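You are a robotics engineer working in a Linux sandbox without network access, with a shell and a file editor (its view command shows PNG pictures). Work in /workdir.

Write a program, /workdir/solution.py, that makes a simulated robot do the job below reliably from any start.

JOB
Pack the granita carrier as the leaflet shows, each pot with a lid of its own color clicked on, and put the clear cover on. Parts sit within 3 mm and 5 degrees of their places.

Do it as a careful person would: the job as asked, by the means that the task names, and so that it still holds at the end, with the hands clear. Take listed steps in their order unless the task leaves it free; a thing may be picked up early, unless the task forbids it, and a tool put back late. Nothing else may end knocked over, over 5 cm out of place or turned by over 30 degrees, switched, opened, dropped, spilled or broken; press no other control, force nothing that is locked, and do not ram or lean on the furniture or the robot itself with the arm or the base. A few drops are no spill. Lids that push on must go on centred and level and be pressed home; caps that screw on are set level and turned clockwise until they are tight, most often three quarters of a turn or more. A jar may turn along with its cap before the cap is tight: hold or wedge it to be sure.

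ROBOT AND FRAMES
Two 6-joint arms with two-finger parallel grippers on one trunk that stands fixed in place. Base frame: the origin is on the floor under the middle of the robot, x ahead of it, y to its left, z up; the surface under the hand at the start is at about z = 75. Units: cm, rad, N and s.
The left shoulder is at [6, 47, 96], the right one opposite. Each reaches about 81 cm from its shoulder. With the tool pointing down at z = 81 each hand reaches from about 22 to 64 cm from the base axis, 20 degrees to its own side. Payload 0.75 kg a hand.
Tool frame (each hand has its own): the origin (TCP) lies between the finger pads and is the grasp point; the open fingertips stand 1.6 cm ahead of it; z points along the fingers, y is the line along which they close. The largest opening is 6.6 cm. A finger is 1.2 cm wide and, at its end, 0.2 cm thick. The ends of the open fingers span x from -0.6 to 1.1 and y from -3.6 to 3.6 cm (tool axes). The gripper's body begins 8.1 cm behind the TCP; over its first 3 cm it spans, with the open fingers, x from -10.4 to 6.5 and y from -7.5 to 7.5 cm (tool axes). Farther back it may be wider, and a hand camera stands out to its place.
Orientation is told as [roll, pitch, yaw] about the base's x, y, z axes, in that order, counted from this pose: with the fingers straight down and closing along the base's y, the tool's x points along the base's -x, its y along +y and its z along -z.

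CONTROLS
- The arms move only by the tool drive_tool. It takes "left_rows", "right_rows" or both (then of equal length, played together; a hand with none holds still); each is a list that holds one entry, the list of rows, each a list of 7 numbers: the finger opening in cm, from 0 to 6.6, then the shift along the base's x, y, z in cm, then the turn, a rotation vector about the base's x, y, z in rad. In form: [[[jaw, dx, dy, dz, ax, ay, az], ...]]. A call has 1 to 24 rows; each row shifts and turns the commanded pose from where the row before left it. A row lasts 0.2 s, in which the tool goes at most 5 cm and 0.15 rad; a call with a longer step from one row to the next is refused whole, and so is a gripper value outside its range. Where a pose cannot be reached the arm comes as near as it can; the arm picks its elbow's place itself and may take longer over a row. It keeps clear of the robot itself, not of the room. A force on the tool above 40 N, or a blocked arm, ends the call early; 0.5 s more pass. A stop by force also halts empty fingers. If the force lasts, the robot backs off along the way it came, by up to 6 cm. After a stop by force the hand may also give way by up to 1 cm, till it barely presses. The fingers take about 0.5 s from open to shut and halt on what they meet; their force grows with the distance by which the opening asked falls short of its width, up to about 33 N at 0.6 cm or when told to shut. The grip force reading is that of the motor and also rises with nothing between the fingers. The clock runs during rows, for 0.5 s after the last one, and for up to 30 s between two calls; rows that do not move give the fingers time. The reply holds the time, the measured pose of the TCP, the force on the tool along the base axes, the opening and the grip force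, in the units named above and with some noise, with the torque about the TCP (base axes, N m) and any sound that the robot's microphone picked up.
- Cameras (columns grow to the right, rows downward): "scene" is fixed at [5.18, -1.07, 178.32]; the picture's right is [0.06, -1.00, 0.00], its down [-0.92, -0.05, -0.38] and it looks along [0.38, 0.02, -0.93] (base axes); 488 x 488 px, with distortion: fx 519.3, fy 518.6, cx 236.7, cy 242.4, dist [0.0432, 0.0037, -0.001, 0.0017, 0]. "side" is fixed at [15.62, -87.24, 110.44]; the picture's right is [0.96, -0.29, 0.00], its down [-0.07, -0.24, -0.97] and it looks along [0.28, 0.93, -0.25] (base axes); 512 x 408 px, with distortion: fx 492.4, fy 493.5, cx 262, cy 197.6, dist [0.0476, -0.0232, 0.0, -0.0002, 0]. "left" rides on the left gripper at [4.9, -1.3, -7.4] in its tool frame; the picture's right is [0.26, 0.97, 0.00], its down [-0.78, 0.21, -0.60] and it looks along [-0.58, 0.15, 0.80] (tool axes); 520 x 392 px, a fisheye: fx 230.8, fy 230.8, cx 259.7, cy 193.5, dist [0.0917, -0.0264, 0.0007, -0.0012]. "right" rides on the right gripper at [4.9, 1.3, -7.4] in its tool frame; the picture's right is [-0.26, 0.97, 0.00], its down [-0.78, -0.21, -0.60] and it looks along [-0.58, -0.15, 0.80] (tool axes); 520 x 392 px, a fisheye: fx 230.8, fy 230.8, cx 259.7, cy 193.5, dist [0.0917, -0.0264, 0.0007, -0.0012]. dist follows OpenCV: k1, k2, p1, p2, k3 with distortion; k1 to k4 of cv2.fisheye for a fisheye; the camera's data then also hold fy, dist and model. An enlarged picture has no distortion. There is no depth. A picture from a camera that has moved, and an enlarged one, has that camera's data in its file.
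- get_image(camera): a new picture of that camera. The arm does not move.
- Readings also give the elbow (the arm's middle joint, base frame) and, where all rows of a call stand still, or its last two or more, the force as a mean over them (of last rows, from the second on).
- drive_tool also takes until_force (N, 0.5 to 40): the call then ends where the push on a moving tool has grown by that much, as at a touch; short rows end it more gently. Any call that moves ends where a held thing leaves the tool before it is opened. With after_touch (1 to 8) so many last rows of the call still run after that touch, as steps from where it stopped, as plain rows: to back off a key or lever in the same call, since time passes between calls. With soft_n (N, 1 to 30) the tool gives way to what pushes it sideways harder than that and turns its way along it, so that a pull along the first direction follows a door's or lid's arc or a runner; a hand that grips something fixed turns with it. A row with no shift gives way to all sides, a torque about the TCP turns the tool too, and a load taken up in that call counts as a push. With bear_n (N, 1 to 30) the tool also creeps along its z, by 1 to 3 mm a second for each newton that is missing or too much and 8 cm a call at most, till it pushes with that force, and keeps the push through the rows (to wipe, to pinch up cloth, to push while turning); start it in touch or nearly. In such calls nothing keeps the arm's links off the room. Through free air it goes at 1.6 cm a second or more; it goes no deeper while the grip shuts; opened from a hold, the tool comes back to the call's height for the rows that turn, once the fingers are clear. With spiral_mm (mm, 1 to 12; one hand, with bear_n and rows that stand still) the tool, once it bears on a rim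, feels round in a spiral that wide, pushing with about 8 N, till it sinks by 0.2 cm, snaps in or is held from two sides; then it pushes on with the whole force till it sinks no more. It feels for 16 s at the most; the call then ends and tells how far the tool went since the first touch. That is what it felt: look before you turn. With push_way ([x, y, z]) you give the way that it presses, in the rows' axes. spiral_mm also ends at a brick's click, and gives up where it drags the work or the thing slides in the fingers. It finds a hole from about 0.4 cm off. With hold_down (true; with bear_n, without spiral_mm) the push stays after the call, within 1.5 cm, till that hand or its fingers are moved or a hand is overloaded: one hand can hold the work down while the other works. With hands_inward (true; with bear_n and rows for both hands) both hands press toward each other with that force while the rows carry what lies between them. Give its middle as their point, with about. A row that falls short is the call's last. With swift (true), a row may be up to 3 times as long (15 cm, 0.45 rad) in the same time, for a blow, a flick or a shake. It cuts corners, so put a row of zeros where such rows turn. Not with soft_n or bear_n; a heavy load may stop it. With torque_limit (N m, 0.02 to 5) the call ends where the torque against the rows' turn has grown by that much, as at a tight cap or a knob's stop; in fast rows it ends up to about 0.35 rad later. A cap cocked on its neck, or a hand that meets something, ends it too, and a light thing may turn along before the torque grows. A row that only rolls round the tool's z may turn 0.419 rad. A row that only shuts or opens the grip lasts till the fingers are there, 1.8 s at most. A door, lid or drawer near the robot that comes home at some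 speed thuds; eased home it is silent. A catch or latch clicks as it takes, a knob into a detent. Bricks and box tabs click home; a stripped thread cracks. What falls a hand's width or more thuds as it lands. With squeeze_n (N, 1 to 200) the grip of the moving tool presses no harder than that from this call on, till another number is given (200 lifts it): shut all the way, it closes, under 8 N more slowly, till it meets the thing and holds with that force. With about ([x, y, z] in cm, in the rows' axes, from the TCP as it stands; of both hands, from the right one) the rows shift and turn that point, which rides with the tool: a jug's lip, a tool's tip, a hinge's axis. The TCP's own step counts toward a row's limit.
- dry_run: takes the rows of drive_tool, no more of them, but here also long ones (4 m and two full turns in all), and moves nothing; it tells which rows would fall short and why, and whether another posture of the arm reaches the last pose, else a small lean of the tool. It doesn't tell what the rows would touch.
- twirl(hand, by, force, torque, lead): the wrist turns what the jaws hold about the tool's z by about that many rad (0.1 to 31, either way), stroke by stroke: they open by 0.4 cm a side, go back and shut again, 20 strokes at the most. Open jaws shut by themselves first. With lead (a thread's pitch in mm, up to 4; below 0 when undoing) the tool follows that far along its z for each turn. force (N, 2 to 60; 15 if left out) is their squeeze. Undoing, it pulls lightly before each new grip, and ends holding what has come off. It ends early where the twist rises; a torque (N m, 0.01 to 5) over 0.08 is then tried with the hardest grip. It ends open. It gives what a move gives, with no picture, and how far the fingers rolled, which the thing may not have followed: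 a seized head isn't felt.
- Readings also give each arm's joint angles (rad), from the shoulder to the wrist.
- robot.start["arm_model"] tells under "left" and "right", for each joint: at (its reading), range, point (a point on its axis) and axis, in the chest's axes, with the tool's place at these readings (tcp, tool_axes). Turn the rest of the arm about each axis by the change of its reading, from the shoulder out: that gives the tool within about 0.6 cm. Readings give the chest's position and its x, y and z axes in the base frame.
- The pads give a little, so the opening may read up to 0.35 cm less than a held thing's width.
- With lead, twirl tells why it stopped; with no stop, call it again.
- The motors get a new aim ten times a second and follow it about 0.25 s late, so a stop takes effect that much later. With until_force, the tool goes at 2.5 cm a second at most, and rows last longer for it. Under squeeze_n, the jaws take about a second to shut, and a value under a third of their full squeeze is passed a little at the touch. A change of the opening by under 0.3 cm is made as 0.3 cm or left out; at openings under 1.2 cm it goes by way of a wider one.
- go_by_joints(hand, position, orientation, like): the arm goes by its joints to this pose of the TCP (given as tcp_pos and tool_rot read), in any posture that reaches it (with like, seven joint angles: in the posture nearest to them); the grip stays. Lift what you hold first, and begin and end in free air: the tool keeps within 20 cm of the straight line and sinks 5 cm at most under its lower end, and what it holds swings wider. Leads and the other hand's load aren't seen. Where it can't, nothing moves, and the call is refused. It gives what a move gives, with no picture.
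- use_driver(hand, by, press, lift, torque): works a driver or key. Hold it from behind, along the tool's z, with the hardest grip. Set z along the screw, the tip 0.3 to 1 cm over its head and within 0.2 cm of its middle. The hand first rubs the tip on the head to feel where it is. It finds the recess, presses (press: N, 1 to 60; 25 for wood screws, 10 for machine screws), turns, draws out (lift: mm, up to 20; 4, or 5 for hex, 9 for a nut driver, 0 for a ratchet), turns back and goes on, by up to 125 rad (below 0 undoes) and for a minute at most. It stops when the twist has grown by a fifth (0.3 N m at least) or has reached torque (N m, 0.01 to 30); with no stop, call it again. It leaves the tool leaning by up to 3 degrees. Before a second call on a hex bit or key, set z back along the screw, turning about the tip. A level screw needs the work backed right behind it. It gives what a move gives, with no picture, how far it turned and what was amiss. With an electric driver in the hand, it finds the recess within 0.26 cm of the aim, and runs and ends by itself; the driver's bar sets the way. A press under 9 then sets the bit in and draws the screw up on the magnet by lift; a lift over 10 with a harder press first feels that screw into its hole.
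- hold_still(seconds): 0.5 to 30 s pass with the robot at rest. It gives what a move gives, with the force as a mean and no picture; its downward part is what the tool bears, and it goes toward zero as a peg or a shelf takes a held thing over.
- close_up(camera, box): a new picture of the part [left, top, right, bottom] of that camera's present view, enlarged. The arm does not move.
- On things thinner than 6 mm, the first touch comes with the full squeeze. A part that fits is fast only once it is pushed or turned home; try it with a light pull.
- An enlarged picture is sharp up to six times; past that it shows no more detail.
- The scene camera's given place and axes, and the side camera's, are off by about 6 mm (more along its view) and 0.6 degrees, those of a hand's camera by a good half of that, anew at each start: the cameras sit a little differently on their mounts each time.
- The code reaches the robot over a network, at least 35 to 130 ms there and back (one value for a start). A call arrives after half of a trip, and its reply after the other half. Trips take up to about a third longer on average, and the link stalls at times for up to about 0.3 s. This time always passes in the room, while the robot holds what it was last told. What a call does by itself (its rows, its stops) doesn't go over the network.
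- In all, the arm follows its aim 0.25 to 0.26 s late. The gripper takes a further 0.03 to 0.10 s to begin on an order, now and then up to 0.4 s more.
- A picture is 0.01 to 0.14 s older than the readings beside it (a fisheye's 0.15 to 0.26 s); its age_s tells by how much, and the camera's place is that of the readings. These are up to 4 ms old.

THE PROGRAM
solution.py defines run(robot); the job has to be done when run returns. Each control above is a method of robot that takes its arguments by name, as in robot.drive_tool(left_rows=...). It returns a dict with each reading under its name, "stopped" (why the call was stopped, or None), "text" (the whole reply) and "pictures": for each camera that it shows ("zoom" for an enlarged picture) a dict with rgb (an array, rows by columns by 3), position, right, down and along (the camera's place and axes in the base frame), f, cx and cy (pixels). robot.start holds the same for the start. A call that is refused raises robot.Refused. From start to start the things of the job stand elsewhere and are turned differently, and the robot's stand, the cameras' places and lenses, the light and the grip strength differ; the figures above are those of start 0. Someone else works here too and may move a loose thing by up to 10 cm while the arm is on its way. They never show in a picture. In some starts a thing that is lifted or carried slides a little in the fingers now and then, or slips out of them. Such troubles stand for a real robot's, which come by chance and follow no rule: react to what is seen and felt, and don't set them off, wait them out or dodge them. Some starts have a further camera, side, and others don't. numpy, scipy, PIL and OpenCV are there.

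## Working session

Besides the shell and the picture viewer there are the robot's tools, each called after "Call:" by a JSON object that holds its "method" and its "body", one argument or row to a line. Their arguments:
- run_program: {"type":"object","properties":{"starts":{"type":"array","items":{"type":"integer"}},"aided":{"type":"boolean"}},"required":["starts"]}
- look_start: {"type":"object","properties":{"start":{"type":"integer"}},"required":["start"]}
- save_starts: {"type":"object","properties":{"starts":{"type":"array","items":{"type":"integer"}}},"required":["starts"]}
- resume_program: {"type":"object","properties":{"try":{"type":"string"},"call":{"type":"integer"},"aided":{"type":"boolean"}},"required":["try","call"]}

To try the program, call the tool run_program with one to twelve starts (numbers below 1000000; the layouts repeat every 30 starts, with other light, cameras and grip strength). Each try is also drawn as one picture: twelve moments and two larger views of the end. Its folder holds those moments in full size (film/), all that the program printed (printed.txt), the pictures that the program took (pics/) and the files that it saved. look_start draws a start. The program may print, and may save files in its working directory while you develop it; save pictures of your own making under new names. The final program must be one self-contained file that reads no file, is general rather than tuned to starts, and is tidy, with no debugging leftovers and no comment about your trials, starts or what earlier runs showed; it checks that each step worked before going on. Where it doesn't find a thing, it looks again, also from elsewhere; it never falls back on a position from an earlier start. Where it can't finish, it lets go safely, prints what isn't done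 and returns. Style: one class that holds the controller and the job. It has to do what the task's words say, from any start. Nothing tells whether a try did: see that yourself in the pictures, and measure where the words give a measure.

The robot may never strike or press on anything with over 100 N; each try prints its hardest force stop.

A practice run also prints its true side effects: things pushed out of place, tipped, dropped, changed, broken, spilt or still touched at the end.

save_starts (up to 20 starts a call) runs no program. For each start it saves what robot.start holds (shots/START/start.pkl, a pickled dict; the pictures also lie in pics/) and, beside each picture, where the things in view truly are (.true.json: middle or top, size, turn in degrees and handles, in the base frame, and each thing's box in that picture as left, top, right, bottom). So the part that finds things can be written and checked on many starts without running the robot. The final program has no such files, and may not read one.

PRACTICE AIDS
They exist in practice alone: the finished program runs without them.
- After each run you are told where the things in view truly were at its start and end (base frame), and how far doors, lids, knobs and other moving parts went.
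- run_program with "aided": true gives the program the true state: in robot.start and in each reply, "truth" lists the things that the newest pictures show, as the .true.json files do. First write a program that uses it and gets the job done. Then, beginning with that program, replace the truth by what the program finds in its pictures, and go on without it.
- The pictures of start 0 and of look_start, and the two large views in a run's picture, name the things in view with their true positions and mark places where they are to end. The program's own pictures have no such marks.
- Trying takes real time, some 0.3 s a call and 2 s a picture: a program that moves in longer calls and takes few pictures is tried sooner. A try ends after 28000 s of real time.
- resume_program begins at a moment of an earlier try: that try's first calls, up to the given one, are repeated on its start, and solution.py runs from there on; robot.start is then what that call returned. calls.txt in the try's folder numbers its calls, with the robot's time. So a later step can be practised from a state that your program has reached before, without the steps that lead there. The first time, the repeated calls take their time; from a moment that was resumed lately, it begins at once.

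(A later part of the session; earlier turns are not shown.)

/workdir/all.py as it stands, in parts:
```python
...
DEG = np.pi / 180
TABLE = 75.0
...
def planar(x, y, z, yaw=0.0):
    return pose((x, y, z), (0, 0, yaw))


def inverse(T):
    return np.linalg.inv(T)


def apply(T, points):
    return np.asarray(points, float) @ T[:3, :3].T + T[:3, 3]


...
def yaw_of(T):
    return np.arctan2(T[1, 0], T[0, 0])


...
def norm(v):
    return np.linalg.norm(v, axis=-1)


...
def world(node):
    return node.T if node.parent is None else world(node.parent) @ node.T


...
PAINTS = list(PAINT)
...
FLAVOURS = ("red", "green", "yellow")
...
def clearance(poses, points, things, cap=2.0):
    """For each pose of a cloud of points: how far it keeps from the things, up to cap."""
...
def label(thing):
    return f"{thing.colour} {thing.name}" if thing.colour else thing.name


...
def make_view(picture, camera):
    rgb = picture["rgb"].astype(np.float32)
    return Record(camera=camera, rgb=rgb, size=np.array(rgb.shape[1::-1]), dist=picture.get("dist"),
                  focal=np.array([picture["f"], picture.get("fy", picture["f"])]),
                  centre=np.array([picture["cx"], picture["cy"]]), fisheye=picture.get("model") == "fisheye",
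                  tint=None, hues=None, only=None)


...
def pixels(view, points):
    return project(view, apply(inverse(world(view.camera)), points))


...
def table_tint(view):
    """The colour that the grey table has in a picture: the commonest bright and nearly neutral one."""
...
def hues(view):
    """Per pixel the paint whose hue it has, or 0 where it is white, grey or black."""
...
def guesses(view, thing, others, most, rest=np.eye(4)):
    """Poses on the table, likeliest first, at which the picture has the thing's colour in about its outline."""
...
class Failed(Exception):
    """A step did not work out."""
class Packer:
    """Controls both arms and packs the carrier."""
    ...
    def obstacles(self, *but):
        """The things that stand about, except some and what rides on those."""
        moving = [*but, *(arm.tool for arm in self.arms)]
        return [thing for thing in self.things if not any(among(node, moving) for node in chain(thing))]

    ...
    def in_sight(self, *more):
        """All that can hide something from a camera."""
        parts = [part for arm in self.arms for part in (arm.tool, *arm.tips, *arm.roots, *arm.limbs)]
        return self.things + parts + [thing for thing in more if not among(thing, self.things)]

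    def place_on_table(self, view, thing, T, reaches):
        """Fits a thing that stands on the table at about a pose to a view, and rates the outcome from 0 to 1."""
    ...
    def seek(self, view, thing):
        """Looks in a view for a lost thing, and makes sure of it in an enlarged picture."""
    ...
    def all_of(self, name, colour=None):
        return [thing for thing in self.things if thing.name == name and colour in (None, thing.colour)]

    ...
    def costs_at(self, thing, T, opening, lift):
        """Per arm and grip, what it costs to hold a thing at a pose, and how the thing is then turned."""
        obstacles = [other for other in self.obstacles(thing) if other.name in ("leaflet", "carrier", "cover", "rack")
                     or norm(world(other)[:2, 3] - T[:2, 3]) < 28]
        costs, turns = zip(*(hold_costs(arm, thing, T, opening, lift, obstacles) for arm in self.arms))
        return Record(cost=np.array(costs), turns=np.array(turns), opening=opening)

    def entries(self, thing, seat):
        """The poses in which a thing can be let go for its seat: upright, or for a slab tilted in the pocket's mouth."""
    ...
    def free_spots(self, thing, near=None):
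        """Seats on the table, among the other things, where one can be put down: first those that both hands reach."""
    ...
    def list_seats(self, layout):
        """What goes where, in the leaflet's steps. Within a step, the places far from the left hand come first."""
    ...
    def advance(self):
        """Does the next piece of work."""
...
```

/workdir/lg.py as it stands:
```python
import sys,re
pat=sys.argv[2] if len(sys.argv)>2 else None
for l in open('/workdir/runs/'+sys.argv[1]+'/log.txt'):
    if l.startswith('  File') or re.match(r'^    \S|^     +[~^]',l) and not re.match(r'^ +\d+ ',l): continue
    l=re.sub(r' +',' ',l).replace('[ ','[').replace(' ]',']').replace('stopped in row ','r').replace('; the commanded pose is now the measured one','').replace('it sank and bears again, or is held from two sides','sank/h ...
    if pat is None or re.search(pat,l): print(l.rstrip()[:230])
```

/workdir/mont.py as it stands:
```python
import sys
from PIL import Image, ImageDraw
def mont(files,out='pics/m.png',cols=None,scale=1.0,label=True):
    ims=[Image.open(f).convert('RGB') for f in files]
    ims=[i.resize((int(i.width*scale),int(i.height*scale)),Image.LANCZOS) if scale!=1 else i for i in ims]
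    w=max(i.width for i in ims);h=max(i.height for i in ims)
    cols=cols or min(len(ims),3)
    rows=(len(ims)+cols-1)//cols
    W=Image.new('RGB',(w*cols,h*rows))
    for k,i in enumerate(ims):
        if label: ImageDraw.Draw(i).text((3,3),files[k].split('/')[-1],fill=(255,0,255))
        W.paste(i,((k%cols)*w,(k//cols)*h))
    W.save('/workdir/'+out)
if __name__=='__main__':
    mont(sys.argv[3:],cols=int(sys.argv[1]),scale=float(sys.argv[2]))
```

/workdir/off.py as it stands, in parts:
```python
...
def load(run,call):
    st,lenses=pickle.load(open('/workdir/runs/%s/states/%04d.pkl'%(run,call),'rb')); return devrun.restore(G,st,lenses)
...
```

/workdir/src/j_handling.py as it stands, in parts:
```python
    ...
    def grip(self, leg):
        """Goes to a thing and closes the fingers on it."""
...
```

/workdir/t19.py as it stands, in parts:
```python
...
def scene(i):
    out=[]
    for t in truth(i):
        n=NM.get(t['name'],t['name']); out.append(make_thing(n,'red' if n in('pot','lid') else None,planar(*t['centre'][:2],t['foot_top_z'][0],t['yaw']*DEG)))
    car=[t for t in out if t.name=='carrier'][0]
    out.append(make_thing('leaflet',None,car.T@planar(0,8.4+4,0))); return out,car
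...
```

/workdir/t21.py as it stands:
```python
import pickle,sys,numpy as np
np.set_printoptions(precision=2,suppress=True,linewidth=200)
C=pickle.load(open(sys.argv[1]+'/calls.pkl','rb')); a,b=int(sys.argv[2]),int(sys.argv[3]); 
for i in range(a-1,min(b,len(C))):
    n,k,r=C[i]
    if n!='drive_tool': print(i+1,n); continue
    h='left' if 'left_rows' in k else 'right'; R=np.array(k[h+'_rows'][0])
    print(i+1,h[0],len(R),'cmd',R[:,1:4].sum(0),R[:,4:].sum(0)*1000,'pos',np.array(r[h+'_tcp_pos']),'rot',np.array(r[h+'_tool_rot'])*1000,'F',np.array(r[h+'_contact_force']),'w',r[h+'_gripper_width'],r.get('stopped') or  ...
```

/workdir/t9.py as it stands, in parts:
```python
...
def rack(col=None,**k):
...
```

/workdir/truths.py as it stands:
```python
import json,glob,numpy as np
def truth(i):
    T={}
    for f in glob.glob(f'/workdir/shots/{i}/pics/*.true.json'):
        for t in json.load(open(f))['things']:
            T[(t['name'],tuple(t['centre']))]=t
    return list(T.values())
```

```bash
cd /workdir && ls runs/027_start3/film runs/027_start3/pics | head -40; ls runs/027_start3/pics | grep -c true; wc runs/027_start3/printed.txt; cat t25.py; cat t20.py | head -40
```

```text
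runs/027_start3/film:
00_0s.png
01_35s.png
02_94s.png
03_131s.png
04_185s.png
05_259s.png
06_405s.png
07_559s.png
08_698s.png
09_815s.png
10_1009s.png
11_1152s.png

runs/027_start3/pics:
000_left.json
000_left.png
000_right.json
000_right.png
000_scene.json
000_scene.png
000_side.json
000_side.png
004_zoom.json
004_zoom.png
006_zoom.json
006_zoom.png
010_zoom.json
010_zoom.png
012_zoom.json
012_zoom.png
013_scene.json
013_scene.png
014_zoom.json
014_zoom.png
015_zoom.json
015_zoom.png
016_zoom.json
016_zoom.png
017_zoom.json
0
0 0 0 runs/027_start3/printed.txt
from off import *
P=load('022_start0',668); seat=P.todo[0]; leg=P.plan(P.all_of('spoon packet'),seat); arm=leg.arm; thing=leg.thing
T=world(thing)@leg.turn@leg.grip; print(T, leg.cost); goal=P.hover(arm,T,thing.height-thing.tips+4)
print('q goal',joints_for(arm.shoulder,goal),'q start',joints_for(arm.shoulder,arm.tool.T),JOINT_LOW,JOINT_HIGH)
print('q end',joints_for(arm.shoulder,world(leg.end)@leg.end_turn@leg.grip))
start=arm.tool.T
for detour,rise in itertools.product((0,8,20),(0,4,16)):
    top=max(start[2,3],goal[2,3])+rise
    across=[within_reach(arm.shoulder,raised(T,top-T[2,3]),FULL_REACH-.3) for T in (start,goal)]
    if detour: across.insert(1,half_way(arm.shoulder,*across,detour))
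    poses=sweep(across,2.); q=joints_for(arm.shoulder,poses)-arm.offsets
    print(detour,rise,abs(np.diff(q,axis=0)).max(0),q.min(0),q.max(0))
import pickle,time,sys,glob,os
os.environ['OMP_NUM_THREADS']=os.environ['OPENBLAS_NUM_THREADS']='1'
exec(''.join(open(f).read() for f in sorted(glob.glob('/workdir/src/*.py'))))
from truths import truth
NM={'carrier base':'carrier','granita pot':'pot','pot lid':'lid','carrier cover':'cover'}
def setup(i):
    st=pickle.load(open(f'shots/{i}/start.pkl','rb')); P=Packer(Record(start=st)); rng=np.random.default_rng(i); cols={n:list(rng.permutation(2*FLAVOURS)) for n in('pot','lid')}
    for t in truth(i):
        n=NM.get(t['name'],t['name']); P.things.append(make_thing(n,str(cols[n].pop()) if n in cols else None,planar(*t['centre'][:2],t['foot_top_z'][0],t['yaw']*DEG)))
    P.carrier=P.all_of('carrier')[0]; ld=P.all_of('long divider')[0]; T=raised(ld.T,-1.2)
    if apply(inverse(T),P.all_of('short divider')[0].T[:3,3])[1]>0: T=T@planar(0,0,0,np.pi)
    rack=make_thing('rack',None,T); P.things.append(rack)
    for d in P.all_of('long divider')+P.all_of('short divider'): d.T=inverse(T)@d.T; d.parent=rack
    v=make_view(st['pictures']['scene'],P.scene); v.tint=table_tint(v); L=[make_thing('leaflet',None,T) for T in guesses(v,make_thing('leaflet'),P.in_sight(),6)]
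    R=[P.place_on_table(v,l,(6,3)) for l in L]
    P.things.append(L[np.argmax(R)] if R and max(R)>.5 else make_thing('leaflet',None,planar(P.carrier.T[0,3]+8.4+6,P.carrier.T[1,3],75,-np.pi/2)))
    P.layout=['yellow','red','green','green','yellow','red']; P.footprints=np.array([t.T[:2,3] for t in P.things if t.parent is None])
    return P,max(R,default=0)
if __name__=='__main__':
  for i in map(int,sys.argv[1:]):
    P,r=setup(i); row=[]; t0=time.time(); S=P.seats(); done=[]
    for k,seat in enumerate(S):
        while True:
            C=[t for t in P.all_of(seat.name,seat.colour) if not among(t,done)]
            if not C: row.append('?'); break
            spare=[s for s in S[k+1:] if s.name==seat.name=='pot']
            leg=P.plan(C,seat,spare); row.append('%s%s%02d:%.1f'%('' if leg.end is seat else '~' if leg.end.fine and not among(leg.end,spare) else 'c>' if leg.end.fine else '>',leg.arm.hand[0].upper(),round(np.arccos(-leg.take[2,2])/DEG),leg.cost))
            if leg.end is seat or (leg.end.fine and not among(leg.end,spare)): leg.thing.T,leg.thing.parent=seat.T,seat.parent; done.append(leg.thing); break
            leg.thing.T,leg.thing.parent,leg.thing.relayed=leg.end.T,leg.end.parent,True; row[-1]+='+'
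    print(i,'leaf %.2f %.0fs'%(r,time.time()-t0),' '.join(row).replace('+ ','+'),flush=True)
```

```bash
cd /workdir && python3 -c "
from truths import truth
for t in truth(1): print({k:v for k,v in t.items() if k not in ('box',)})
" | cut -c1-220 | head -8
cat > sim.py <<'E'
"""offline planner test"""
from off import *
from truths import truth
NM={'carrier base':'carrier','granita pot':'pot','pot lid':'lid','carrier cover':'cover'}
class Fake:
    def __init__(s,st): s.start=st
def setup(i):
    st=pickle.load(open(f'shots/{i}/start.pkl','rb')); P=Packer(Fake(st)); v=make_view(st['pictures']['scene'],P.scene); v.tint=P.scene.tint=table_tint(v)
    f='shots/%d/world.pkl'%i
    tr=truth(i); used=[]
    def colour(t):
        uv=pixels(v,np.array([[*t['centre'][:2],t['foot_top_z'][1]]])); u,w=np.clip(uv[0].round().astype(int),3,484)
        h=hues(v)[w-3:w+4,u-3:u+4].ravel(); h=h[np.isin(h,[PAINTS.index(c) for c in FLAVOURS])]
        return PAINTS[np.bincount(h).argmax()] if len(h) else None
    later=[]
    for t in tr:
        n=NM.get(t['name'],t['name'])
        if 'divider' in n: continue
        T=planar(*t['centre'][:2],t['foot_top_z'][0],t['yaw']*DEG); c=colour(t) if n in('pot','lid') else None
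        th=[x for x in P.all_of(n,c) if x.lost]
        if n in('pot','lid') and (c is None or not th): later.append((n,T)); continue
        if th: th[0].T,th[0].lost=T,False
    for n,T in later:
        th=[x for x in P.all_of(n) if x.lost]
        if th: th[0].T,th[0].lost=T,False
    ld=[t for t in tr if t['name']=='long divider'][0]; sd=[t for t in tr if t['name']=='short divider'][0]
    T=planar(*ld['centre'][:2],TABLE,ld['yaw']*DEG)
    if apply(inverse(T),sd['centre'])[1]>0: T=T@planar(0,0,0,np.pi)
    P.rack.T,P.rack.lost=T,False
    R=[P.place_on_table(v,P.leaflet,T,(6,3)) for T in guesses(v,P.leaflet,P.in_sight(),6)]
    best=max(R,key=lambda r:r.rating,default=None)
    P.leaflet.T=best.T if best and best.rating>.4 else planar(P.carrier.T[0,3]+14.4,P.carrier.T[1,3],75,-np.pi/2); P.leaflet.lost=False
    P.note_=(best.rating if best else 0,[label(t) for t in P.things if t.lost])
    P.footprints=np.array([t.T[:2,3] for t in P.things if t.parent is None and not t.lost]); P.steps=P.list_seats(['yellow','red','green','green','yellow','red'])
    return P
def get(i):
    f='shots/%d/world.pkl'%i
    st=pickle.load(open(f'shots/{i}/start.pkl','rb'))
    if not os.path.exists(f):
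        P=setup(i); pickle.dump(([(t.T,t.lost) for t in P.things],P.note_),open(f,'wb'))
    Ts,note=pickle.load(open(f,'rb')); P=Packer(Fake(st)); P.note_=note
    for t,(T,l) in zip(P.things,Ts): t.T,t.lost=T,l
    P.footprints=np.array([t.T[:2,3] for t in P.things if t.parent is None and not t.lost]); P.steps=P.list_seats(['yellow','red','green','green','yellow','red'])
    return P
def play(P,upto=7,check=True):
    row=[]
    def carry(leg):
        th,e=leg.thing,leg.end; P.legs.append(leg)
        row.append('%s%s%02d:%.1f%s'%('' if e is e.home else '~' if e.home else 'c' if e.parent else '',leg.arm.hand[0].upper(),round(np.arccos(-leg.grip[2,2])/DEG),leg.cost,'' if e.home else '+'))
        if len(row)>45: raise Failed('loop')
        s=e.home or e; th.T,th.parent=s.T@(leg.end_turn if th.period else np.eye(4)),s.parent; th.relayed=e.home is None
    P.legs=[]; P.carry=carry; P.inspect=lambda *a:0; P.review=lambda step:np.ones(len(step)); P.recentre=lambda p:None
    try:
        while P.done<upto:
            d=P.done; P.advance()
            if P.done>d: row.append('|')
    except Failed as e: row.append('FAIL %s'%e)
    return ' '.join(row).replace('+ ','+')
if __name__=='__main__':
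    for i in map(int,sys.argv[2:]):
        P=get(i); t0=time.time(); r=play(P,int(sys.argv[1])); print(i,'%.0fs'%(time.time()-t0),r,flush=True)
E
(python3 sim.py 7 $(seq 0 14) > o1.txt 2>&1 &) ; python3 sim.py 7 $(seq 15 29) > o2.txt 2>&1; sleep 20; cat o1.txt o2.txt
```

```text
{'name': 'carrier base', 'centre': [49.5, -2.2, 77.1], 'size': [25.4, 16.8, 4.2], 'yaw': -90.0, 'tilt': 0, 'foot_top_z': [75.0, 79.2]}
{'name': 'long divider', 'centre': [34.4, -10.0, 77.8], 'size': [17.5, 0.4, 3.2], 'yaw': -84.0, 'tilt': 0, 'foot_top_z': [76.2, 79.4]}
{'name': 'short divider', 'centre': [29.0, -3.9, 77.8], 'size': [11.5, 0.4, 3.2], 'yaw': -84.0, 'tilt': 0, 'foot_top_z': [76.2, 79.4]}
{'name': 'freezer pack', 'centre': [56.3, -19.8, 78.1], 'size': [11.2, 1.8, 6.2], 'yaw': 165.0, 'tilt': 0, 'foot_top_z': [75.0, 81.2]}
{'name': 'short divider', 'centre': [30.3, -17.0, 77.8], 'size': [11.5, 0.4, 3.2], 'yaw': -84.0, 'tilt': 0, 'foot_top_z': [76.2, 79.4]}
{'name': 'freezer pack', 'centre': [63.1, -9.3, 78.1], 'size': [11.2, 1.8, 6.2], 'yaw': -86.0, 'tilt': 0, 'foot_top_z': [75.0, 81.2]}
{'name': 'spoon packet', 'centre': [30.2, -38.6, 77.8], 'size': [12.0, 1.6, 5.6], 'yaw': 129.0, 'tilt': 0, 'foot_top_z': [75.0, 80.6]}
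{'name': 'granita pot', 'centre': [49.3, 25.6, 77.7], 'size': [4.7, 4.7, 5.5], 'yaw': 178.0, 'tilt': 0, 'foot_top_z': [75.0, 80.5]}
0 17s R23:0.5 | R23:0.4 L30:1.2 | R08:0.2 R15:1.1+L23:0.6 | R38:1.6 | L00:2.6+L08:2.0+R38:2.2 L45:1.9 L45:2.3 L08:2.1+R38:2.3 L30:1.0 L30:1.9 | FAIL no hand can bring the green lid to its place
1 2s R23:0.6 | R15:0.4 L30:1.0 | R15:0.3 FAIL no hand can bring the freezer pack to its place
2 2s R45:1.9 | R30:0.5 R38:1.2 | R15:0.5 FAIL no hand can bring the freezer pack to its place
3 11s L30:1.2 | L45:1.5 L30:0.6 | R23:0.5 R15:0.9+L23:0.4 | R00:2.4+~L30:2.4 | L45:2.3 L38:1.1 L30:1.2 L38:2.1 L30:0.6 L45:2.9+L23:1.2 | FAIL no hand can bring the green lid to its place
4 14s R30:1.2 | R23:0.7 R38:2.3 | R15:0.4 L60:2.5 | ~R30:2.7 | L23:2.1+R38:2.1 L30:2.0+R38:1.8 L38:2.5+R23:1.2 L23:2.9+L23:3.0+R45:3.3 R30:0.8 L30:2.1+R38:1.3 | FAIL no hand can bring the green lid to its place
5 19s R08:0.3 | R00:0.1 R08:0.1 | R00:0.1 R08:0.7 | ~R08:1.9 | R45:1.9 L23:1.2+R30:0.6 L30:1.4+R30:0.7 L08:0.8+R15:0.4 L15:1.2+R23:0.9 L52:3.3+R23:0.5 | L00:1.2+R30:1.0 R15:0.7 FAIL no hand can bring the red lid to its place
6 13s R15:0.5 | R08:0.1 R08:0.4 | R08:0.2 R30:1.0 | ~R15:1.9 | R52:1.6 L23:1.2+R30:0.7 L30:1.7+R23:0.9 L15:0.9+R15:0.5 L38:2.6+R23:1.3 L23:1.1+R23:0.5 | FAIL no hand can bring the green lid to its place
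7 11s R00:0.2 | R00:0.1 R00:0.1 | R00:0.1 R23:0.8 | R08:0.9 | R38:1.3 L30:1.6+R30:0.7 L38:2.1+R30:0.7 L52:2.6 L08:1.2+R23:1.0 L52:3.4+R23:0.7 | FAIL no hand can bring the green lid to its place
8 6s L30:0.8 | L30:1.0 L23:0.5 | R23:0.5 R00:0.8+L23:0.4 | ~R30:2.5 | L38:1.5 L30:0.7 L30:0.9 L23:1.4 L23:0.5 L15:1.0 | FAIL no hand can bring the green lid to its place
9 15s R15:0.3 | R08:0.1 R08:0.5 | R00:0.1 R38:1.4 | R23:1.3 | R45:1.6 L30:1.3+R30:0.7 L30:1.5+R23:0.8 L15:1.4+R23:1.2 L15:0.9+R23:0.5 L23:1.0+R23:0.5 | FAIL no hand can bring the green lid to its place
10 11s R15:0.4 | R08:0.1 R08:0.2 | R00:0.1 R23:0.6 | ~R15:1.8 | R45:1.7 L30:1.8+R23:1.4 L38:2.9+R45:1.7 R30:0.7 L30:2.0+R23:1.3 L60:3.9+R23:0.8 | FAIL no hand can bring the green lid to its place
11 6s R23:0.6 | R23:0.5 L30:0.7 | R15:0.2 R08:1.4+L23:0.4 | R38:2.0 | L45:2.2 L38:1.1 L38:1.2 L38:2.2 L30:0.6 L23:1.3 | FAIL no hand can bring the green lid to its place
12 16s R30:1.8 | R23:0.6 R45:1.5 | R15:0.4 R38:2.3+L30:0.8 | R08:2.7+~R30:2.8 | L23:2.2+R38:2.3 L52:2.7 L52:2.7 L38:1.2 L08:2.6+L45:2.9 L30:1.7 | FAIL no hand can bring the green lid to its place
13 5s R23:0.5 | R23:0.3 L30:0.9 | R08:0.2 ~R23:2.4 | R38:1.7 | L52:2.7 L38:1.3 L38:1.2 L38:2.2 L30:0.8 L23:1.4 | FAIL no hand can bring the green lid to its place
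14 4s R23:0.7 | R23:0.4 L30:0.9 | R08:0.2 L38:1.1 | ~R38:2.2 | L45:2.6 L38:1.2 L38:1.2 L30:0.7 L38:1.9 L38:2.4 | FAIL no hand can bring the green lid to its place
15 13s R15:0.8 | R23:0.4 L45:1.5 | R15:0.3 R23:1.7+L30:0.7 | ~R38:2.2 | L30:1.7+R23:1.2 L45:2.1 L45:2.3 L00:2.0+R38:2.1 L38:1.2 L30:1.8 | FAIL no hand can bring the green lid to its place
16 11s R30:1.1 | R23:0.3 R30:1.0 | R15:0.3 R52:2.0 | ~R23:2.5 | L30:2.6+R38:2.2 L23:1.7+R45:1.5 L30:2.4+R38:1.8 L52:2.7 L08:2.4+R38:2.7 L38:2.4+R38:1.2 | FAIL no hand can bring the green lid to its place
17 7s R23:0.9 | R23:0.8 L30:0.8 | R08:0.5 R30:1.2+L15:0.3 | ~R38:2.2 | L45:2.0 L38:1.1 L45:2.3 L38:2.0 L30:0.6 L15:1.2 | FAIL no hand can bring the green lid to its place
18 12s R15:0.5 | R15:0.2 R23:0.9 | R08:0.2 R52:2.2 | R08:0.7 | L00:2.4+R45:2.7 L45:2.5 L38:2.3 L23:2.7+R45:2.7 L38:2.2 L45:3.3+R23:1.3 | FAIL no hand can bring the green lid to its place
19 10s L30:1.1 | R23:0.5 R45:1.5 | R15:0.3 R15:1.1+L23:0.5 | R08:2.5+~L30:2.5 | L52:2.8 L45:1.8 L38:1.4 L30:0.9 L38:1.9 L23:1.3 | FAIL no hand can bring the green lid to its place
20 9s L15:0.8 | R30:0.7 L23:0.4 | R23:0.4 R15:1.0+L15:0.3 | ~L38:2.2 | L38:1.3 L30:0.7 L30:0.7 L23:1.3 L23:0.5 L15:1.0 | FAIL no hand can bring the green lid to its place
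21 8s L23:1.2 | R23:0.7 L23:0.8 | R15:0.3 R08:0.9+L23:0.4 | ~R30:2.5 | L45:2.1 L38:1.2 L38:1.1 L23:1.8 L30:1.1 L15:1.2 | FAIL no hand can bring the green lid to its place
22 8s R23:0.7 | R23:0.4 L23:0.6 | R08:0.3 R23:1.3+L15:0.3 | ~R38:2.3 | L45:1.9 L30:1.2 L30:0.9 L30:0.5 L23:1.4 L45:3.1+L15:1.0 | FAIL no hand can bring the green lid to its place
23 6s L30:1.1 | R23:0.7 L30:0.7 | R08:0.4 R15:1.0+L23:0.4 | ~R30:2.4 | L45:2.2 L38:1.2 L38:1.2 L38:2.0 L30:0.6 L15:1.3 | FAIL no hand can bring the green lid to its place
24 15s R15:0.5 | R15:0.3 L30:1.1 | R08:0.2 ~R23:2.4 | R38:1.5 | L15:1.3+R15:1.0 L45:1.8 L45:1.8 L08:1.8+R38:1.8 L30:1.0 L45:2.6+R30:0.7 | FAIL no hand can bring the green lid to its place
25 14s R23:0.9 | R15:0.3 R23:0.6 | R15:0.2 R45:1.5 | ~R15:2.3 | L15:1.5+R23:1.4 L23:1.3+R30:0.9 L30:1.9+R23:1.4 L45:1.7 L45:3.2+R38:1.8 L30:2.0 | FAIL no hand can bring the green lid to its place
26 12s R23:0.7 | R23:0.3 R30:1.0 | R08:0.3 R00:1.5+L38:1.1 | ~R30:2.2 | L08:1.8+R38:1.9 L45:1.9 L45:2.2 L30:1.1 L38:2.4 L30:1.5 | L00:2.1+R38:2.3 L45:2.3 FAIL no hand can bring the red lid to its place
27 7s R23:0.6 | R15:0.3 L30:0.8 | R08:0.2 L60:2.3 | R38:1.8 | L45:2.0 L38:1.2 L38:1.1 L30:0.6 L23:1.5 L15:1.1 | FAIL no hand can bring the green lid to its place
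28 12s R23:0.8 | R23:0.5 L30:0.9 | R15:0.3 R08:1.0+L30:0.5 | ~R38:2.1 | L52:2.7 L38:1.4 L38:1.4 L15:2.3+R38:2.4 L52:2.9 L23:1.6 | FAIL no hand can bring the green lid to its place
29 16s R38:1.2 | R30:0.7 R45:1.9 | R23:0.3 R23:1.9+L45:1.3 | ~R30:2.7 | L23:2.1+R38:2.1 L30:2.0+R38:1.8 L30:1.9+R30:1.4 L15:3.0+L30:3.2+R45:3.4 R30:1.0 L45:3.1+R38:1.3 | FAIL no hand can bring the green lid to its place
```

```bash
cd /workdir && python3 -c "
from sim import *
for i in range(30): P=get(i); print(i,P.note_, len(truth(i)))
print(set(t['name'] for t in truth(3)))
" | cut -c1-150
```

```text
0 (np.float64(1.0), ['green lid', 'red lid', 'green lid', 'yellow lid']) 16
1 (np.float64(1.0), ['green lid', 'red lid', 'green lid', 'yellow lid']) 16
2 (np.float64(1.0), ['yellow lid', 'red lid', 'green lid', 'yellow lid']) 16
3 (np.float64(1.0), ['green lid', 'red lid', 'green lid', 'yellow lid']) 16
4 (np.float64(1.0), ['green lid', 'red lid', 'green lid', 'yellow lid']) 16
5 (np.float64(1.0), ['yellow lid', 'red lid', 'green lid', 'yellow lid']) 16
6 (np.float64(1.0), ['green lid', 'red lid', 'green lid', 'yellow lid']) 16
7 (np.float64(0.2), ['green lid', 'red lid', 'green lid', 'yellow lid']) 16
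8 (np.float64(0.6666666666666666), ['green lid', 'red lid', 'green lid', 'yellow lid']) 16
9 (np.float64(1.0), ['green lid', 'red lid', 'green lid', 'yellow lid']) 16
10 (np.float64(1.0), ['green lid', 'red lid', 'green lid', 'yellow lid']) 16
11 (np.float64(1.0), ['green lid', 'red lid', 'green lid', 'yellow lid']) 16
12 (np.float64(1.0), ['green lid', 'red lid', 'green lid', 'yellow lid']) 16
13 (np.float64(1.0), ['green lid', 'red lid', 'green lid', 'yellow lid']) 16
14 (np.float64(1.0), ['green lid', 'red lid', 'green lid', 'yellow lid']) 16
15 (np.float64(1.0), ['green lid', 'red lid', 'green lid', 'yellow lid']) 16
16 (np.float64(1.0), ['green lid', 'red lid', 'green lid', 'yellow lid']) 16
17 (np.float64(1.0), ['green lid', 'red lid', 'green lid', 'yellow lid']) 16
18 (np.float64(0.9795918367346939), ['green lid', 'red lid', 'green lid', 'yellow lid']) 16
19 (np.float64(1.0), ['green lid', 'red lid', 'green lid', 'yellow lid']) 16
20 (np.float64(1.0), ['green lid', 'red lid', 'green lid', 'yellow lid']) 16
21 (np.float64(1.0), ['green lid', 'red lid', 'green lid', 'yellow lid']) 16
22 (np.float64(1.0), ['green lid', 'red lid', 'green lid', 'yellow lid']) 16
23 (np.float64(1.0), ['green lid', 'red lid', 'green lid', 'yellow lid']) 16
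24 (np.float64(0.9705882352941176), ['green lid', 'red lid', 'green lid', 'yellow lid']) 16
25 (np.float64(0.9711538461538461), ['green lid', 'red lid', 'green lid', 'yellow lid']) 16
26 (np.float64(1.0), ['yellow lid', 'red lid', 'green lid', 'yellow lid']) 16
27 (np.float64(1.0), ['green lid', 'red lid', 'green lid', 'yellow lid']) 16
28 (np.float64(0.8979591836734694), ['green lid', 'red lid', 'green lid', 'yellow lid']) 16
29 (np.float64(1.0), ['green lid', 'red lid', 'green lid', 'yellow lid']) 16
{'carrier cover', 'spoon packet', 'short divider', 'carrier base', 'long divider', 'pot lid', 'freezer pack', 'granita pot'}
```

```bash
cd /workdir && rm shots/*/world.pkl && python3 - <<'E'
s=open('sim.py').read()
s=s.replace("    P.note_=(best","""    P.zoom=lambda *a:v
    for t in P.things:
        if t.lost: P.seek(v,t)
    hidden=[label(t) for t in P.things if t.lost]
    for t in P.things:
        if t.lost:
            near=np.mean([x.T[:2,3] for x in P.all_of('lid') if not x.lost],0); sp=AREA[::3,::3].reshape(-1,2); sp=sp[norm(sp-near)<25]
            room=clearance(np.array([planar(*p,TABLE) for p in sp]),t.points,P.obstacles(t),3); sp=sp[room>1.5]
            t.T,t.lost=planar(*sp[norm(sp-near).argmin()],TABLE),False
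    P.note_=(best""").replace("[label(t) for t in P.things if t.lost])\n    P.foot","hidden)\n    P.foot")
open('sim.py','w').write(s)
E
(python3 sim.py 7 $(seq 0 14) > o1.txt 2>&1 &) ; python3 sim.py 7 $(seq 15 29) > o2.txt 2>&1; sleep 25; cat o1.txt o2.txt | awk -F'|' '{print substr($1,1,7) $6 "|" $7}';  python3 -c "
from sim import *
print([(i,len(get(i).note_[1])) for i in range(30)])"
```

```text
0 18s R R38:2.6 R38:2.4 L45:2.1 L45:2.6 L38:1.4 L23:1.7 | R30:0.9 
1 3s R2|
2 2s R4|
3 11s L L45:2.5 L38:1.5 L38:1.5 L23:2.3 L30:1.0 L23:1.3 | R52:2.0 
4 23s R R38:2.2 R38:1.8 L00:1.6+R30:1.6 L00:2.3+R45:2.5 L45:3.0+R30:1.0 L00:1.5+R38:1.5 | R60:2.2 
5 18s R R23:0.9 R15:1.2 R15:0.7 R30:1.1 L00:1.0+R23:0.7 L38:1.9 | R15:0.4 
6 26s R R23:1.2 R38:1.6 L00:1.2+R30:0.9 L15:1.4+R15:0.6 L15:1.2+R30:0.9 L15:1.3+R23:0.6 | R15:0.7 
7 17s R R30:1.1 R23:0.8 L00:0.9+R15:0.6 R45:2.5 L00:0.9+R23:0.6 L38:2.1 | R08:0.1 
8 6s L3 L38:1.8 L30:1.1 L30:1.3 L23:1.2 L23:0.9 L30:1.8 | R52:1.7 
9 21s R R23:1.4 R15:0.7 R23:1.0 R38:2.4 L00:0.9+R15:0.6 L00:1.0+R23:0.6 | R15:0.4 
10 22s  L00:1.4+R30:1.2 R23:1.3 R23:0.7 L00:1.4+R15:0.6 L00:1.1+R23:0.8 L38:2.0 | R15:0.5 
11 8s R L45:2.7 L38:1.5 L38:1.5 L30:1.9 L30:1.1 L23:1.4 | R30:1.2 
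12 22s  L15:2.0+R38:2.0 R38:2.1 L08:1.9+R38:1.8 L38:1.6 L45:2.4 L38:1.7 | R60:2.4 
13 14s  L00:2.8+L15:3.0+R38:3.1 L38:1.9 L38:1.7 L38:2.1 L30:1.2 L23:1.2 | R23:1.0 
14 8s R L00:1.6+R23:1.5 L38:1.6 L38:1.6 L30:1.9 L30:1.6 L23:1.3 | R23:1.4 
15 16s  L00:1.9+R30:1.9 L45:2.5 L45:2.7 L45:2.6 L38:1.8 L38:1.5 | R30:1.3 
16 11s |
17 10s  L45:2.5 L38:1.8 L38:1.5 L38:3.9 L30:0.8 L23:1.4 | R30:1.8 
18 14s  L00:1.8+R38:1.8 L45:2.3 L45:3.5 L38:2.3 L38:2.1 L23:2.1 | R15:0.6 
19 8s L R38:2.3 L45:2.5 L38:1.6 L30:1.2 L30:1.7 L23:1.1 | R52:2.2 
20 7s L L38:1.6 L30:1.2 L30:1.2 L23:1.2 L23:0.9 L23:1.3 | R52:1.5 
21 7s L L45:2.6 L38:1.6 L38:1.6 L23:1.5 L30:1.0 L23:1.3 | R52:1.8 
22 10s  L45:2.4 L38:2.2 L30:1.4 L23:0.9 L23:1.3 L23:1.1 | R30:1.8 
23 8s L L45:2.7 L38:1.5 L38:1.6 L30:1.8 L30:1.1 L23:1.4 | R52:1.9 
24 17s  L15:1.3+R15:0.9 R30:2.4 R38:2.1 L38:2.3 L30:1.4 L23:1.6 | R23:0.9 
25 18s  L15:1.4+R23:1.2 R38:1.4 R30:1.5 L45:2.2 L45:2.6 L38:1.9 | R52:1.7 
26 12s  L00:1.3+R23:1.1 L45:2.3 L45:2.4 L30:1.5 L38:2.2 L23:1.5 | R30:1.8 
27 5s R L45:2.5 L38:1.9 L38:1.5 L30:1.0 L23:1.5 L23:1.3 | R23:1.0 
28 19s  L08:2.8+L00:2.6+R38:2.8 L38:2.0 L38:1.9 L38:2.2 L30:1.3 L23:1.3 | R30:1.6 
29 32s  L23:1.9+R30:1.7 L23:2.4+R38:1.7 R30:1.9 L00:2.4+R45:2.7 L52:2.8 L00:1.7+R38:1.6 | R38:3.6 
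[(0, 0), (1, 1), (2, 0), (3, 0), (4, 0), (5, 1), (6, 0), (7, 0), (8, 0), (9, 0), (10, 0), (11, 0), (12, 2), (13, 0), (14, 0), (15, 0), (16, 0), (17, 0), (18, 0), (19, 0), (20, 0), (21, 0), (22, 0), (23, 0), (24, 0), (25, 0), (26, 1), (27, 0), (28, 0), (29, 1)]
```

```bash
cd /workdir && grep -h '^16 ' o2.txt; python3 mont.py 3 1 shots/1/pics/*scene.png shots/2/pics/*scene.png shots/16/pics/*scene.png; python3 - <<'E'
from sim import *
for i in (1,2):
    P=get(i); print(play(P,3)); th=[t for t in P.all_of('freezer pack') if t.parent is None][0]; print(th.T[:3,3],yaw_of(th.T)/DEG, 'leaflet',P.leaflet.T[:3,3],yaw_of(P.leaflet.T)/DEG)
    c=P.costs_at(th,world(th),3.8,3); print('take',c.cost.reshape(2,9,-1).min(2))
    c=P.costs_at(th,world(th),2.4,1); print('take narrow',c.cost.reshape(2,9,-1).min(2))
    seat=[s for s in P.steps[2] if s.filled is None][0]
    for e in P.entries(th,seat): print('end',P.costs_at(th,world(e),2.4,e.depth+1).cost.reshape(2,9,-1).min(2))
    sp=P.free_spots(th); print(len(sp),[ (s.T[:2,3],round(yaw_of(s.T)/DEG)) for s in sp])
E
```

```text
16 11s R30:1.1 | R23:0.3 R30:1.0 | R15:0.3 R52:2.0 | ~R23:2.5 | L30:4.0+R52:3.9 L23:3.1+R52:3.3 L30:4.2+R52:4.1 L52:2.7 FAIL no hand can bring the yellow pot to its place
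R23:0.6 | R15:0.4 L30:1.0 | R15:0.3 FAIL no hand can bring the freezer pack to its place
[63.1 -9.3 75. ] -86.0 leaflet [68.18 -4.12 75.  ] -84.71755994954755
take [[inf inf inf inf inf inf inf inf inf]
 [inf inf inf inf inf inf inf inf inf]]
take narrow [[inf inf inf inf inf inf inf inf inf]
 [inf inf inf inf inf inf inf inf inf]]
end [[0.58 0.3  0.19 0.19 0.22 0.27 0.34 0.42 0.49]
 [ inf  inf  inf  inf  inf  inf  inf  inf  inf]]
end [[2.11 0.6  0.28 0.12 0.09 0.12 0.17 0.22 0.29]
 [ inf  inf  inf  inf  inf 1.79 1.04 0.78 0.74]]
end [[ inf 2.16 0.64 0.31 0.15 0.12 0.15 0.2  0.25]
 [ inf  inf  inf 2.03 0.91 0.6  0.52 0.5  0.54]]
end [[ inf  inf 2.24 0.67 0.34 0.17 0.14 0.18 0.23]
 [ inf  inf 1.27 0.56 0.39 0.32 0.32 0.37 0.43]]
10 [(array([32. ,  6.8]), 0), (array([32., 18.]), 0), (array([36.8, 19.6]), 30), (array([62.4,  0.4]), 60), (array([38.4,  0.4]), 90), (array([38.4, -4.4]), 90), (array([62.4,  0.4]), 120), (array([ 41.6, -18.8]), 120), (array([32. ,  6.8]), 150), (array([32. , 19.6]), 150)]
R45:1.9 | R30:0.5 R38:1.2 | R15:0.5 FAIL no hand can bring the freezer pack to its place
[ 61.3 -25.2  75. ] 3.0 leaflet [74.41 -2.39 75.  ] -99.04022464579357
take [[inf inf inf inf inf inf inf inf inf]
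 [inf inf inf inf inf inf inf inf inf]]
take narrow [[ inf  inf  inf  inf  inf  inf  inf  inf  inf]
 [1.23 0.9  0.74 0.7  1.18 2.06  inf  inf  inf]]
end [[ inf  inf  inf  inf 1.21 0.66 0.5  0.43 0.45]
 [ inf  inf  inf  inf  inf  inf  inf 1.64 1.08]]
end [[ inf  inf 1.74 0.57 0.32 0.21 0.19 0.25 0.31]
 [ inf  inf  inf  inf  inf  inf  inf  inf 2.54]]
end [[ inf 1.68 0.51 0.25 0.13 0.14 0.2  0.27 0.35]
 [ inf  inf  inf  inf  inf  inf  inf  inf  inf]]
end [[1.91 0.51 0.21 0.08 0.17 0.42 0.54 0.39 0.41]
 [ inf  inf  inf  inf  inf  inf  inf  inf  inf]]
12 [(array([35.2, 11.6]), 0), (array([ 33.6, -22. ]), 0), (array([35.2, 11.6]), 30), (array([38.4, 13.2]), 30), (array([33.6, -2.8]), 60), (array([33.6, -7.6]), 60), (array([33.6, -2.8]), 90), (array([35.2,  0.4]), 90), (array([33.6, -2.8]), 120), (array([33.6, -7.6]), 120), (array([ 33.6, -18.8]), 150), (array([ 36.8, -20.4]), 150)]
```

View /workdir/pics/m.png

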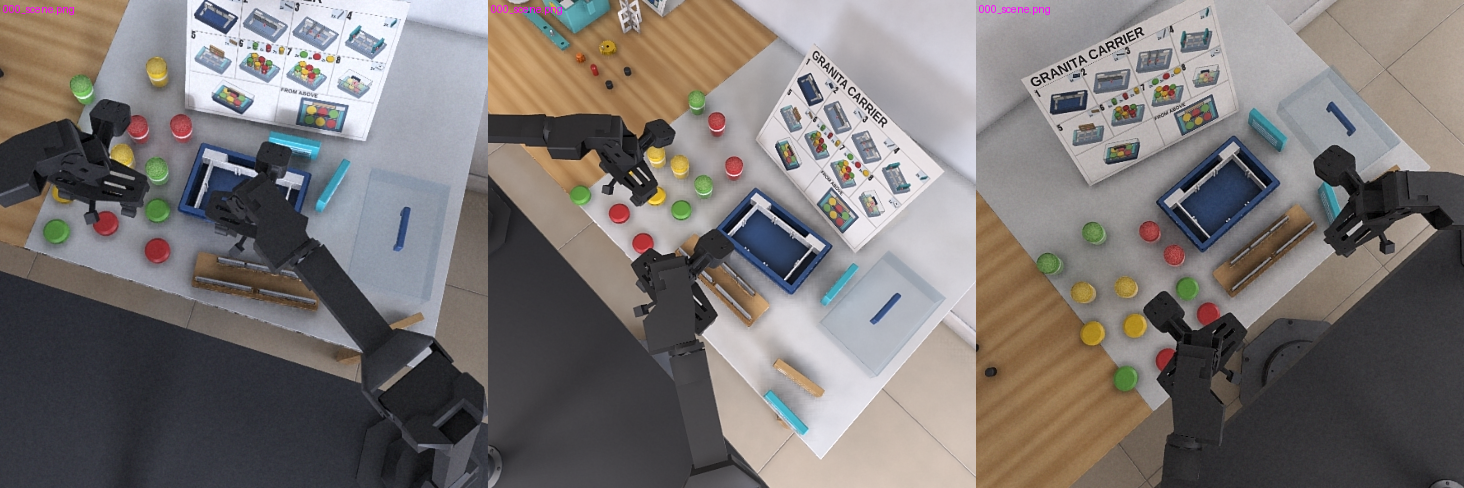

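```bash
cd /workdir && cat >> sim.py <<'E'
def plot(P,spots=(),name='pics/m.png'):
    im=np.full((640,900,3),255,np.uint8); px=lambda p:(int((50-p[1])*8),int((95-p[0])*8))
    for t in P.things:
        for part in t.hull:
            v=apply(world(t),part.vertices); c=PAINT[t.paint][::-1]
            cv2.polylines(im,[cv2.convexHull(np.array([px(p) for p in v]))],True,c,2 if t.name=='pot' else 1)
    for a in P.arms:
        for r in (57,70): cv2.circle(im,px(a.shoulder),r*8,(200,200,200))
    h=P.footprints[ConvexHull(P.footprints).vertices]; cv2.polylines(im,[np.array([px(p) for p in h])],True,(255,0,255))
    for s in spots: cv2.circle(im,px(world(s)[:2,3]),4,(0,0,0),-1)
    if name: cv2.imwrite(name,im)
    return im
E
sed -i 's/^if __name__==.__main__.:/def main():/' sim.py; echo "if __name__=='__main__': main()" >> sim.py
python3 - <<'E'
from sim import *
P=get(16); print(play(P,5)); seat=[s for s in P.steps[4] if s.filled is None][0]; th=[t for t in P.all_of('pot',seat.colour) if t.parent is None]
print([l.end.T[:2,3] for l in P.legs[6:]]); print(seat.T[:2,3],P.costs_at(th[0],world(seat),5.2,4.2).cost)
for t in th: print(t.T[:2,3],P.costs_at(t,world(t),6.6,3).cost)
sp=P.free_spots(th[0]); plot(P,sp)
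for s in sp: print(s.T[:2,3],P.costs_at(th[0],world(s),6.6,2).cost.min(1))
E
```

```text
R30:1.1 | R23:0.3 R30:1.0 | R15:0.3 R52:2.0 | ~R23:2.5 | L30:4.0+R52:3.9 L23:3.1+R52:3.3 L30:4.2+R52:4.1 L52:2.7 FAIL no hand can bring the yellow pot to its place
[array([40. , 19.6]), array([6. , 1.9]), array([40. , 19.6]), array([ 6. , -4.1]), array([40. , 19.6]), array([0. , 1.9]), array([ 0. , -4.1])]
[-6.   1.9] [[ inf  inf  inf  inf  inf  inf  inf  inf  inf]
 [ inf  inf  inf  inf  inf 2.04 2.01  inf  inf]]
[54.5 21.9] [[0.24 0.01 0.   0.03 0.1  0.18 0.24 0.27 0.31]
 [ inf  inf  inf  inf  inf  inf  inf  inf  inf]]
[40.  19.6] [0.   1.73]
[54.4 10. ] [0.04  inf]
[43.2 18. ] [0.   1.91]
[57.6  8.4] [0.11  inf]
[51.2  6.8] [0.03  inf]
[46.4 16.4] [0.   1.92]
[51.2 13.2] [0.   1.97]
```

View /workdir/pics/m.png

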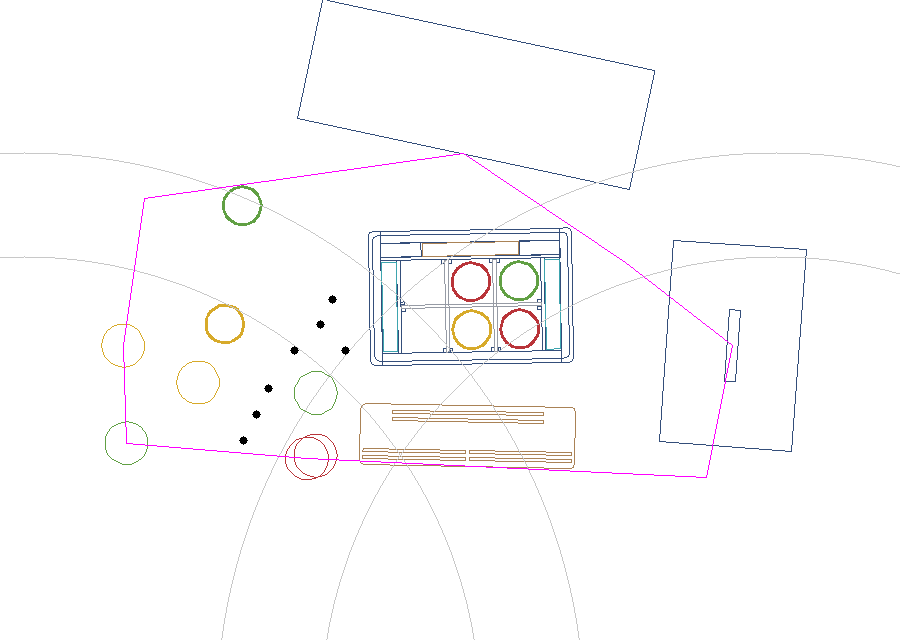

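```bash
cd /workdir && python3 lg.py 027_start4 | awk '$1>=525 && $1<=600' | cut -c1-190; python3 t21.py runs/027_start4 552 580 | cut -c1-170
```

```text
 526 obs [77, 78] share [0.96 0.91] n [48 407] fix [-0.12 0.1 0.29 0.07 -0.03 0.11] pot [0.31 -0.13 -0.58 -0.18 -0.54 -0.] carri [-0.04 -0.17 -0. -0. -0. -0.09] w 4.54
 535 down [0.54 0.16 2.41 -0.44 0.95 0.6] [-15.5 -8.3 0.3]
 537 PACK step 4 call 537 t 663
 537 leg yellow pot left 22.50 3.03 [48. 5.2 75.]
 541 obs [79] share [0.98] n [40] fix [0.03 0.05 -0.34 -0.05 0.05 0.] pot [0.11 -0.97 -0. 0. -0. -0.] w 6.59
 543 obs [80] share [0.98] n [43] fix [0.01 0. -1.12 -0.06 0.1 0.] pot [-0.12 -0.14 0. 0. -0. -0.] w 6.59
 548 gripped [-0.02 -0.01 -0.07] 4.56
 551 obs [81] share [0.85] n [41] fix [0. 0. 0. -0. -0. -0.] pot [1.65 -0.16 -0.1 0.05 -2.16 -0.] w 4.56
 559 PACK step 4 call 559 t 684
 559 leg yellow pot left 22.50 3.06 [48. 5.2 75.]
 561 obs [82] share [0.98] n [44] fix [0.02 0.11 -0.85 -0.11 0.01 -0.01] pot [-0.57 -1.63 -0. 0. -0. 0.] w 6.56
 563 obs [83] share [0.96] n [43] fix [0.01 0.02 -1.16 -0.12 0.07 -0.] pot [-0.19 -0.25 0. 0. -0. 0.] w 6.56
 568 gripped [-0.05 0.08 -0.05] 4.56
 571 obs [84] share [0.91] n [43] fix [0. 0. 0. -0. -0. 0.] pot [-6.66 0.19 0.6 0.47 7.91 0.] w 4.56
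 574 FAILED the yellow pot did not go into place
 578 PACK step 4 call 578 t 705
 578 leg yellow pot left 30.42 4.50 [48. -1.2 75.]
 580 FAILED the yellow pot has slipped out
 585 seek yellow pot 0.92 [48.78 -3.54] -0.00
 585 PACK step 4 call 585 t 716
 585 leg yellow pot right 45.00 3.33 [62.48 -2.29 76.]
 588 obs [85] share [1.] n [44] fix [0.06 -0.07 -0.48 0.04 0.11 -0.] pot [-0.98 1.13 -0. -0. -0. 0.] w 6.59
 590 obs [86] share [1.] n [45] fix [-0. -0.02 -0.25 0.1 0.13 -0.] pot [0.03 0.24 0. -0. -0. 0.] w 6.59
 595 gripped [-0.03 -0. -0.] 4.56
 599 obs [87, 88] share [0.93 0.9] n [51 254] fix [0.08 0.75 0.28 -0.04 0.06 -0.05] pot [0.07 -0.2 -0.32 -0.31 -0.3 0.] carri [-0.06 0.1 -0. 0. -0. -0.08] w 4.56
552 l 3 cmd [ 0.18 -0.18 -0.86] [19.37 36.7  -0.25] pos [47.58  5.63 81.35] rot [  35. -333. -766.] F [-11.4  11.7   1. ] w 4.56  
553 l 2 cmd [ 0.07 -0.07 -0.28] [ 0. -0. -0.] pos [47.63  5.6  81.12] rot [  36. -332. -766.] F [-11.9  11.1   1.4] w 4.56  
554 l 2 cmd [-0.49  0.02 -0.38] [ 0. -0. -0.] pos [47.51  5.57 80.8 ] rot [  33. -335. -763.] F [ 4.1 -2.3  2.2] w 4.56  
555 l 2 cmd [ 0.16  0.36 -0.76] [ 0. -0. -0.] pos [47.49  5.64 80.47] rot [  33. -344. -765.] F [ 2.9 -3.5  4.7] w 4.56  
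556 l 2 cmd [ 0.29 -0.27  0.09] [ 0. -0. -0.] pos [47.61  5.5  80.46] rot [  33. -342. -766.] F [-11.5  10.    3.8] w 4.56  
557 l 2 cmd [-0.18  0.25 -0.22] [ 0. -0. -0.] pos [47.7   5.5  80.44] rot [  33. -349. -766.] F [ 7.4 -8.2  5.7] w 4.56  
558 l 4 cmd [0. 0. 0.] [ 0. -0. -0.] pos [47.64  5.81 80.13] rot [  35. -342. -766.] F [ 2.1 -3.   2.6] w 5.16  
559 l 7 cmd [ 0.33 -0.32  6.09] [-24.98 -25.62  -0.22] pos [47.6   5.74 84.04] rot [  33. -331. -768.] F [ 1.5 -0.9 -7.3] w 5.16  
560 l 11 cmd [ 6.28 23.04  1.09] [-17.84 -28.92 864.68] pos [54.24 28.45 86.19] rot [  40. -387.   96.] F [13.9 -7.  -4.6] w 6.56  
561 get_image
562 l 4 cmd [-0.29 -0.64 -4.54] [ 16.23  20.66 -10.36] pos [54.1  27.82 83.17] rot [  44. -389.   89.] F [1.5 0.1 4.6] w 6.56  
563 get_image
564 l 2 cmd [ 0.16  0.46 -0.7 ] [-0. -0.  0.] pos [54.2  28.04 82.47] rot [  45. -393.   88.] F [ 2.  -1.   4.7] w 6.56  
565 l 2 cmd [-0.14 -0.27 -0.7 ] [-0. -0.  0.] pos [54.13 28.06 81.7 ] rot [  47. -391.   91.] F [-0.5  0.2  4.6] w 6.56  
566 l 2 cmd [ 0.14  0.26 -0.7 ] [-0. -0.  0.] pos [54.21 28.06 81.01] rot [  45. -393.   88.] F [-0.1 -1.5  5.3] w 6.56  
567 l 2 cmd [-0.14 -0.28 -0.35] [-0. -0.  0.] pos [54.13 28.01 80.6 ] rot [  47. -391.   91.] F [-0.4  0.2  4.3] w 6.56  
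568 l 6 cmd [0. 0. 0.] [-0. -0.  0.] pos [54.15 27.96 80.6 ] rot [  51. -395.   84.] F [ 1.6 -2.3  5. ] w 4.56  {'squeeze_n': 25}
569 l 6 cmd [ 0.54 -0.33  5.27] [-11.93 -33.61  -3.82] pos [54.07 27.97 83.89] rot [  51. -392.   87.] F [ 2.2  0.5 -8.9] w 4.56  
570 l 14 cmd [ -6.91 -21.85  -3.11] [  29.77   40.02 -852.57] pos [48.5   4.69 85.9 ] rot [  47. -446. -774.] F [ 0.7 -2.7 23.5] w 4.56  
571 get_image
572 l 6 cmd [-1.26  1.17 -4.54] [-51.81 -42.15  -1.78] pos [47.85  5.38 82.15] rot [  39. -543. -777.] F [ 2.  -3.5 25.7] w 4.16  
573 l 2 cmd [-0.26 -0.   -0.08] [-0.  0.  0.] pos [47.85  5.38 82.12] rot [  39. -545. -777.] F [ 6.6 -6.8 26.4] w 4.16  
574 l 2 cmd [-0.09  0.08 -0.05] [-0.  0.  0.] pos [47.85  5.38 82.09] rot [  39. -548. -779.] F [ 11.  -11.6  25.5] w 4.16  
575 l 24 cmd [-9.83 40.24 23.89] [-31.     3.54 661.37] pos [ 36.61  47.16 101.84] rot [  19. -438.  -96.] F [10.4  0.2  0.2] w 4.13  
576 l 2 cmd [-0.87  2.69  0.01] [-8.22  0.57 42.75] pos [ 35.7   49.84 101.94] rot [   9. -440.  -56.] F [10.1  0.5  0.4] w 4.13  
577 go_by_joints
578 get_image
579 l 24 cmd [ 10.77 -50.82 -19.16] [   51.02     4.23 -1277.22] pos [47.34 -0.75 85.29] rot [   28.  -516. -1291.] F [ 0.5 -1.5  4.1] w 4.13  
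580 l 2 cmd [ 0.12 -0.13 -2.71] [-0.33  0.15 -0.63] pos [47.47 -0.85 82.53] rot [   28.  -518. -1291.] F [ 1.6 -1.7  4.1] w 4.13  
```

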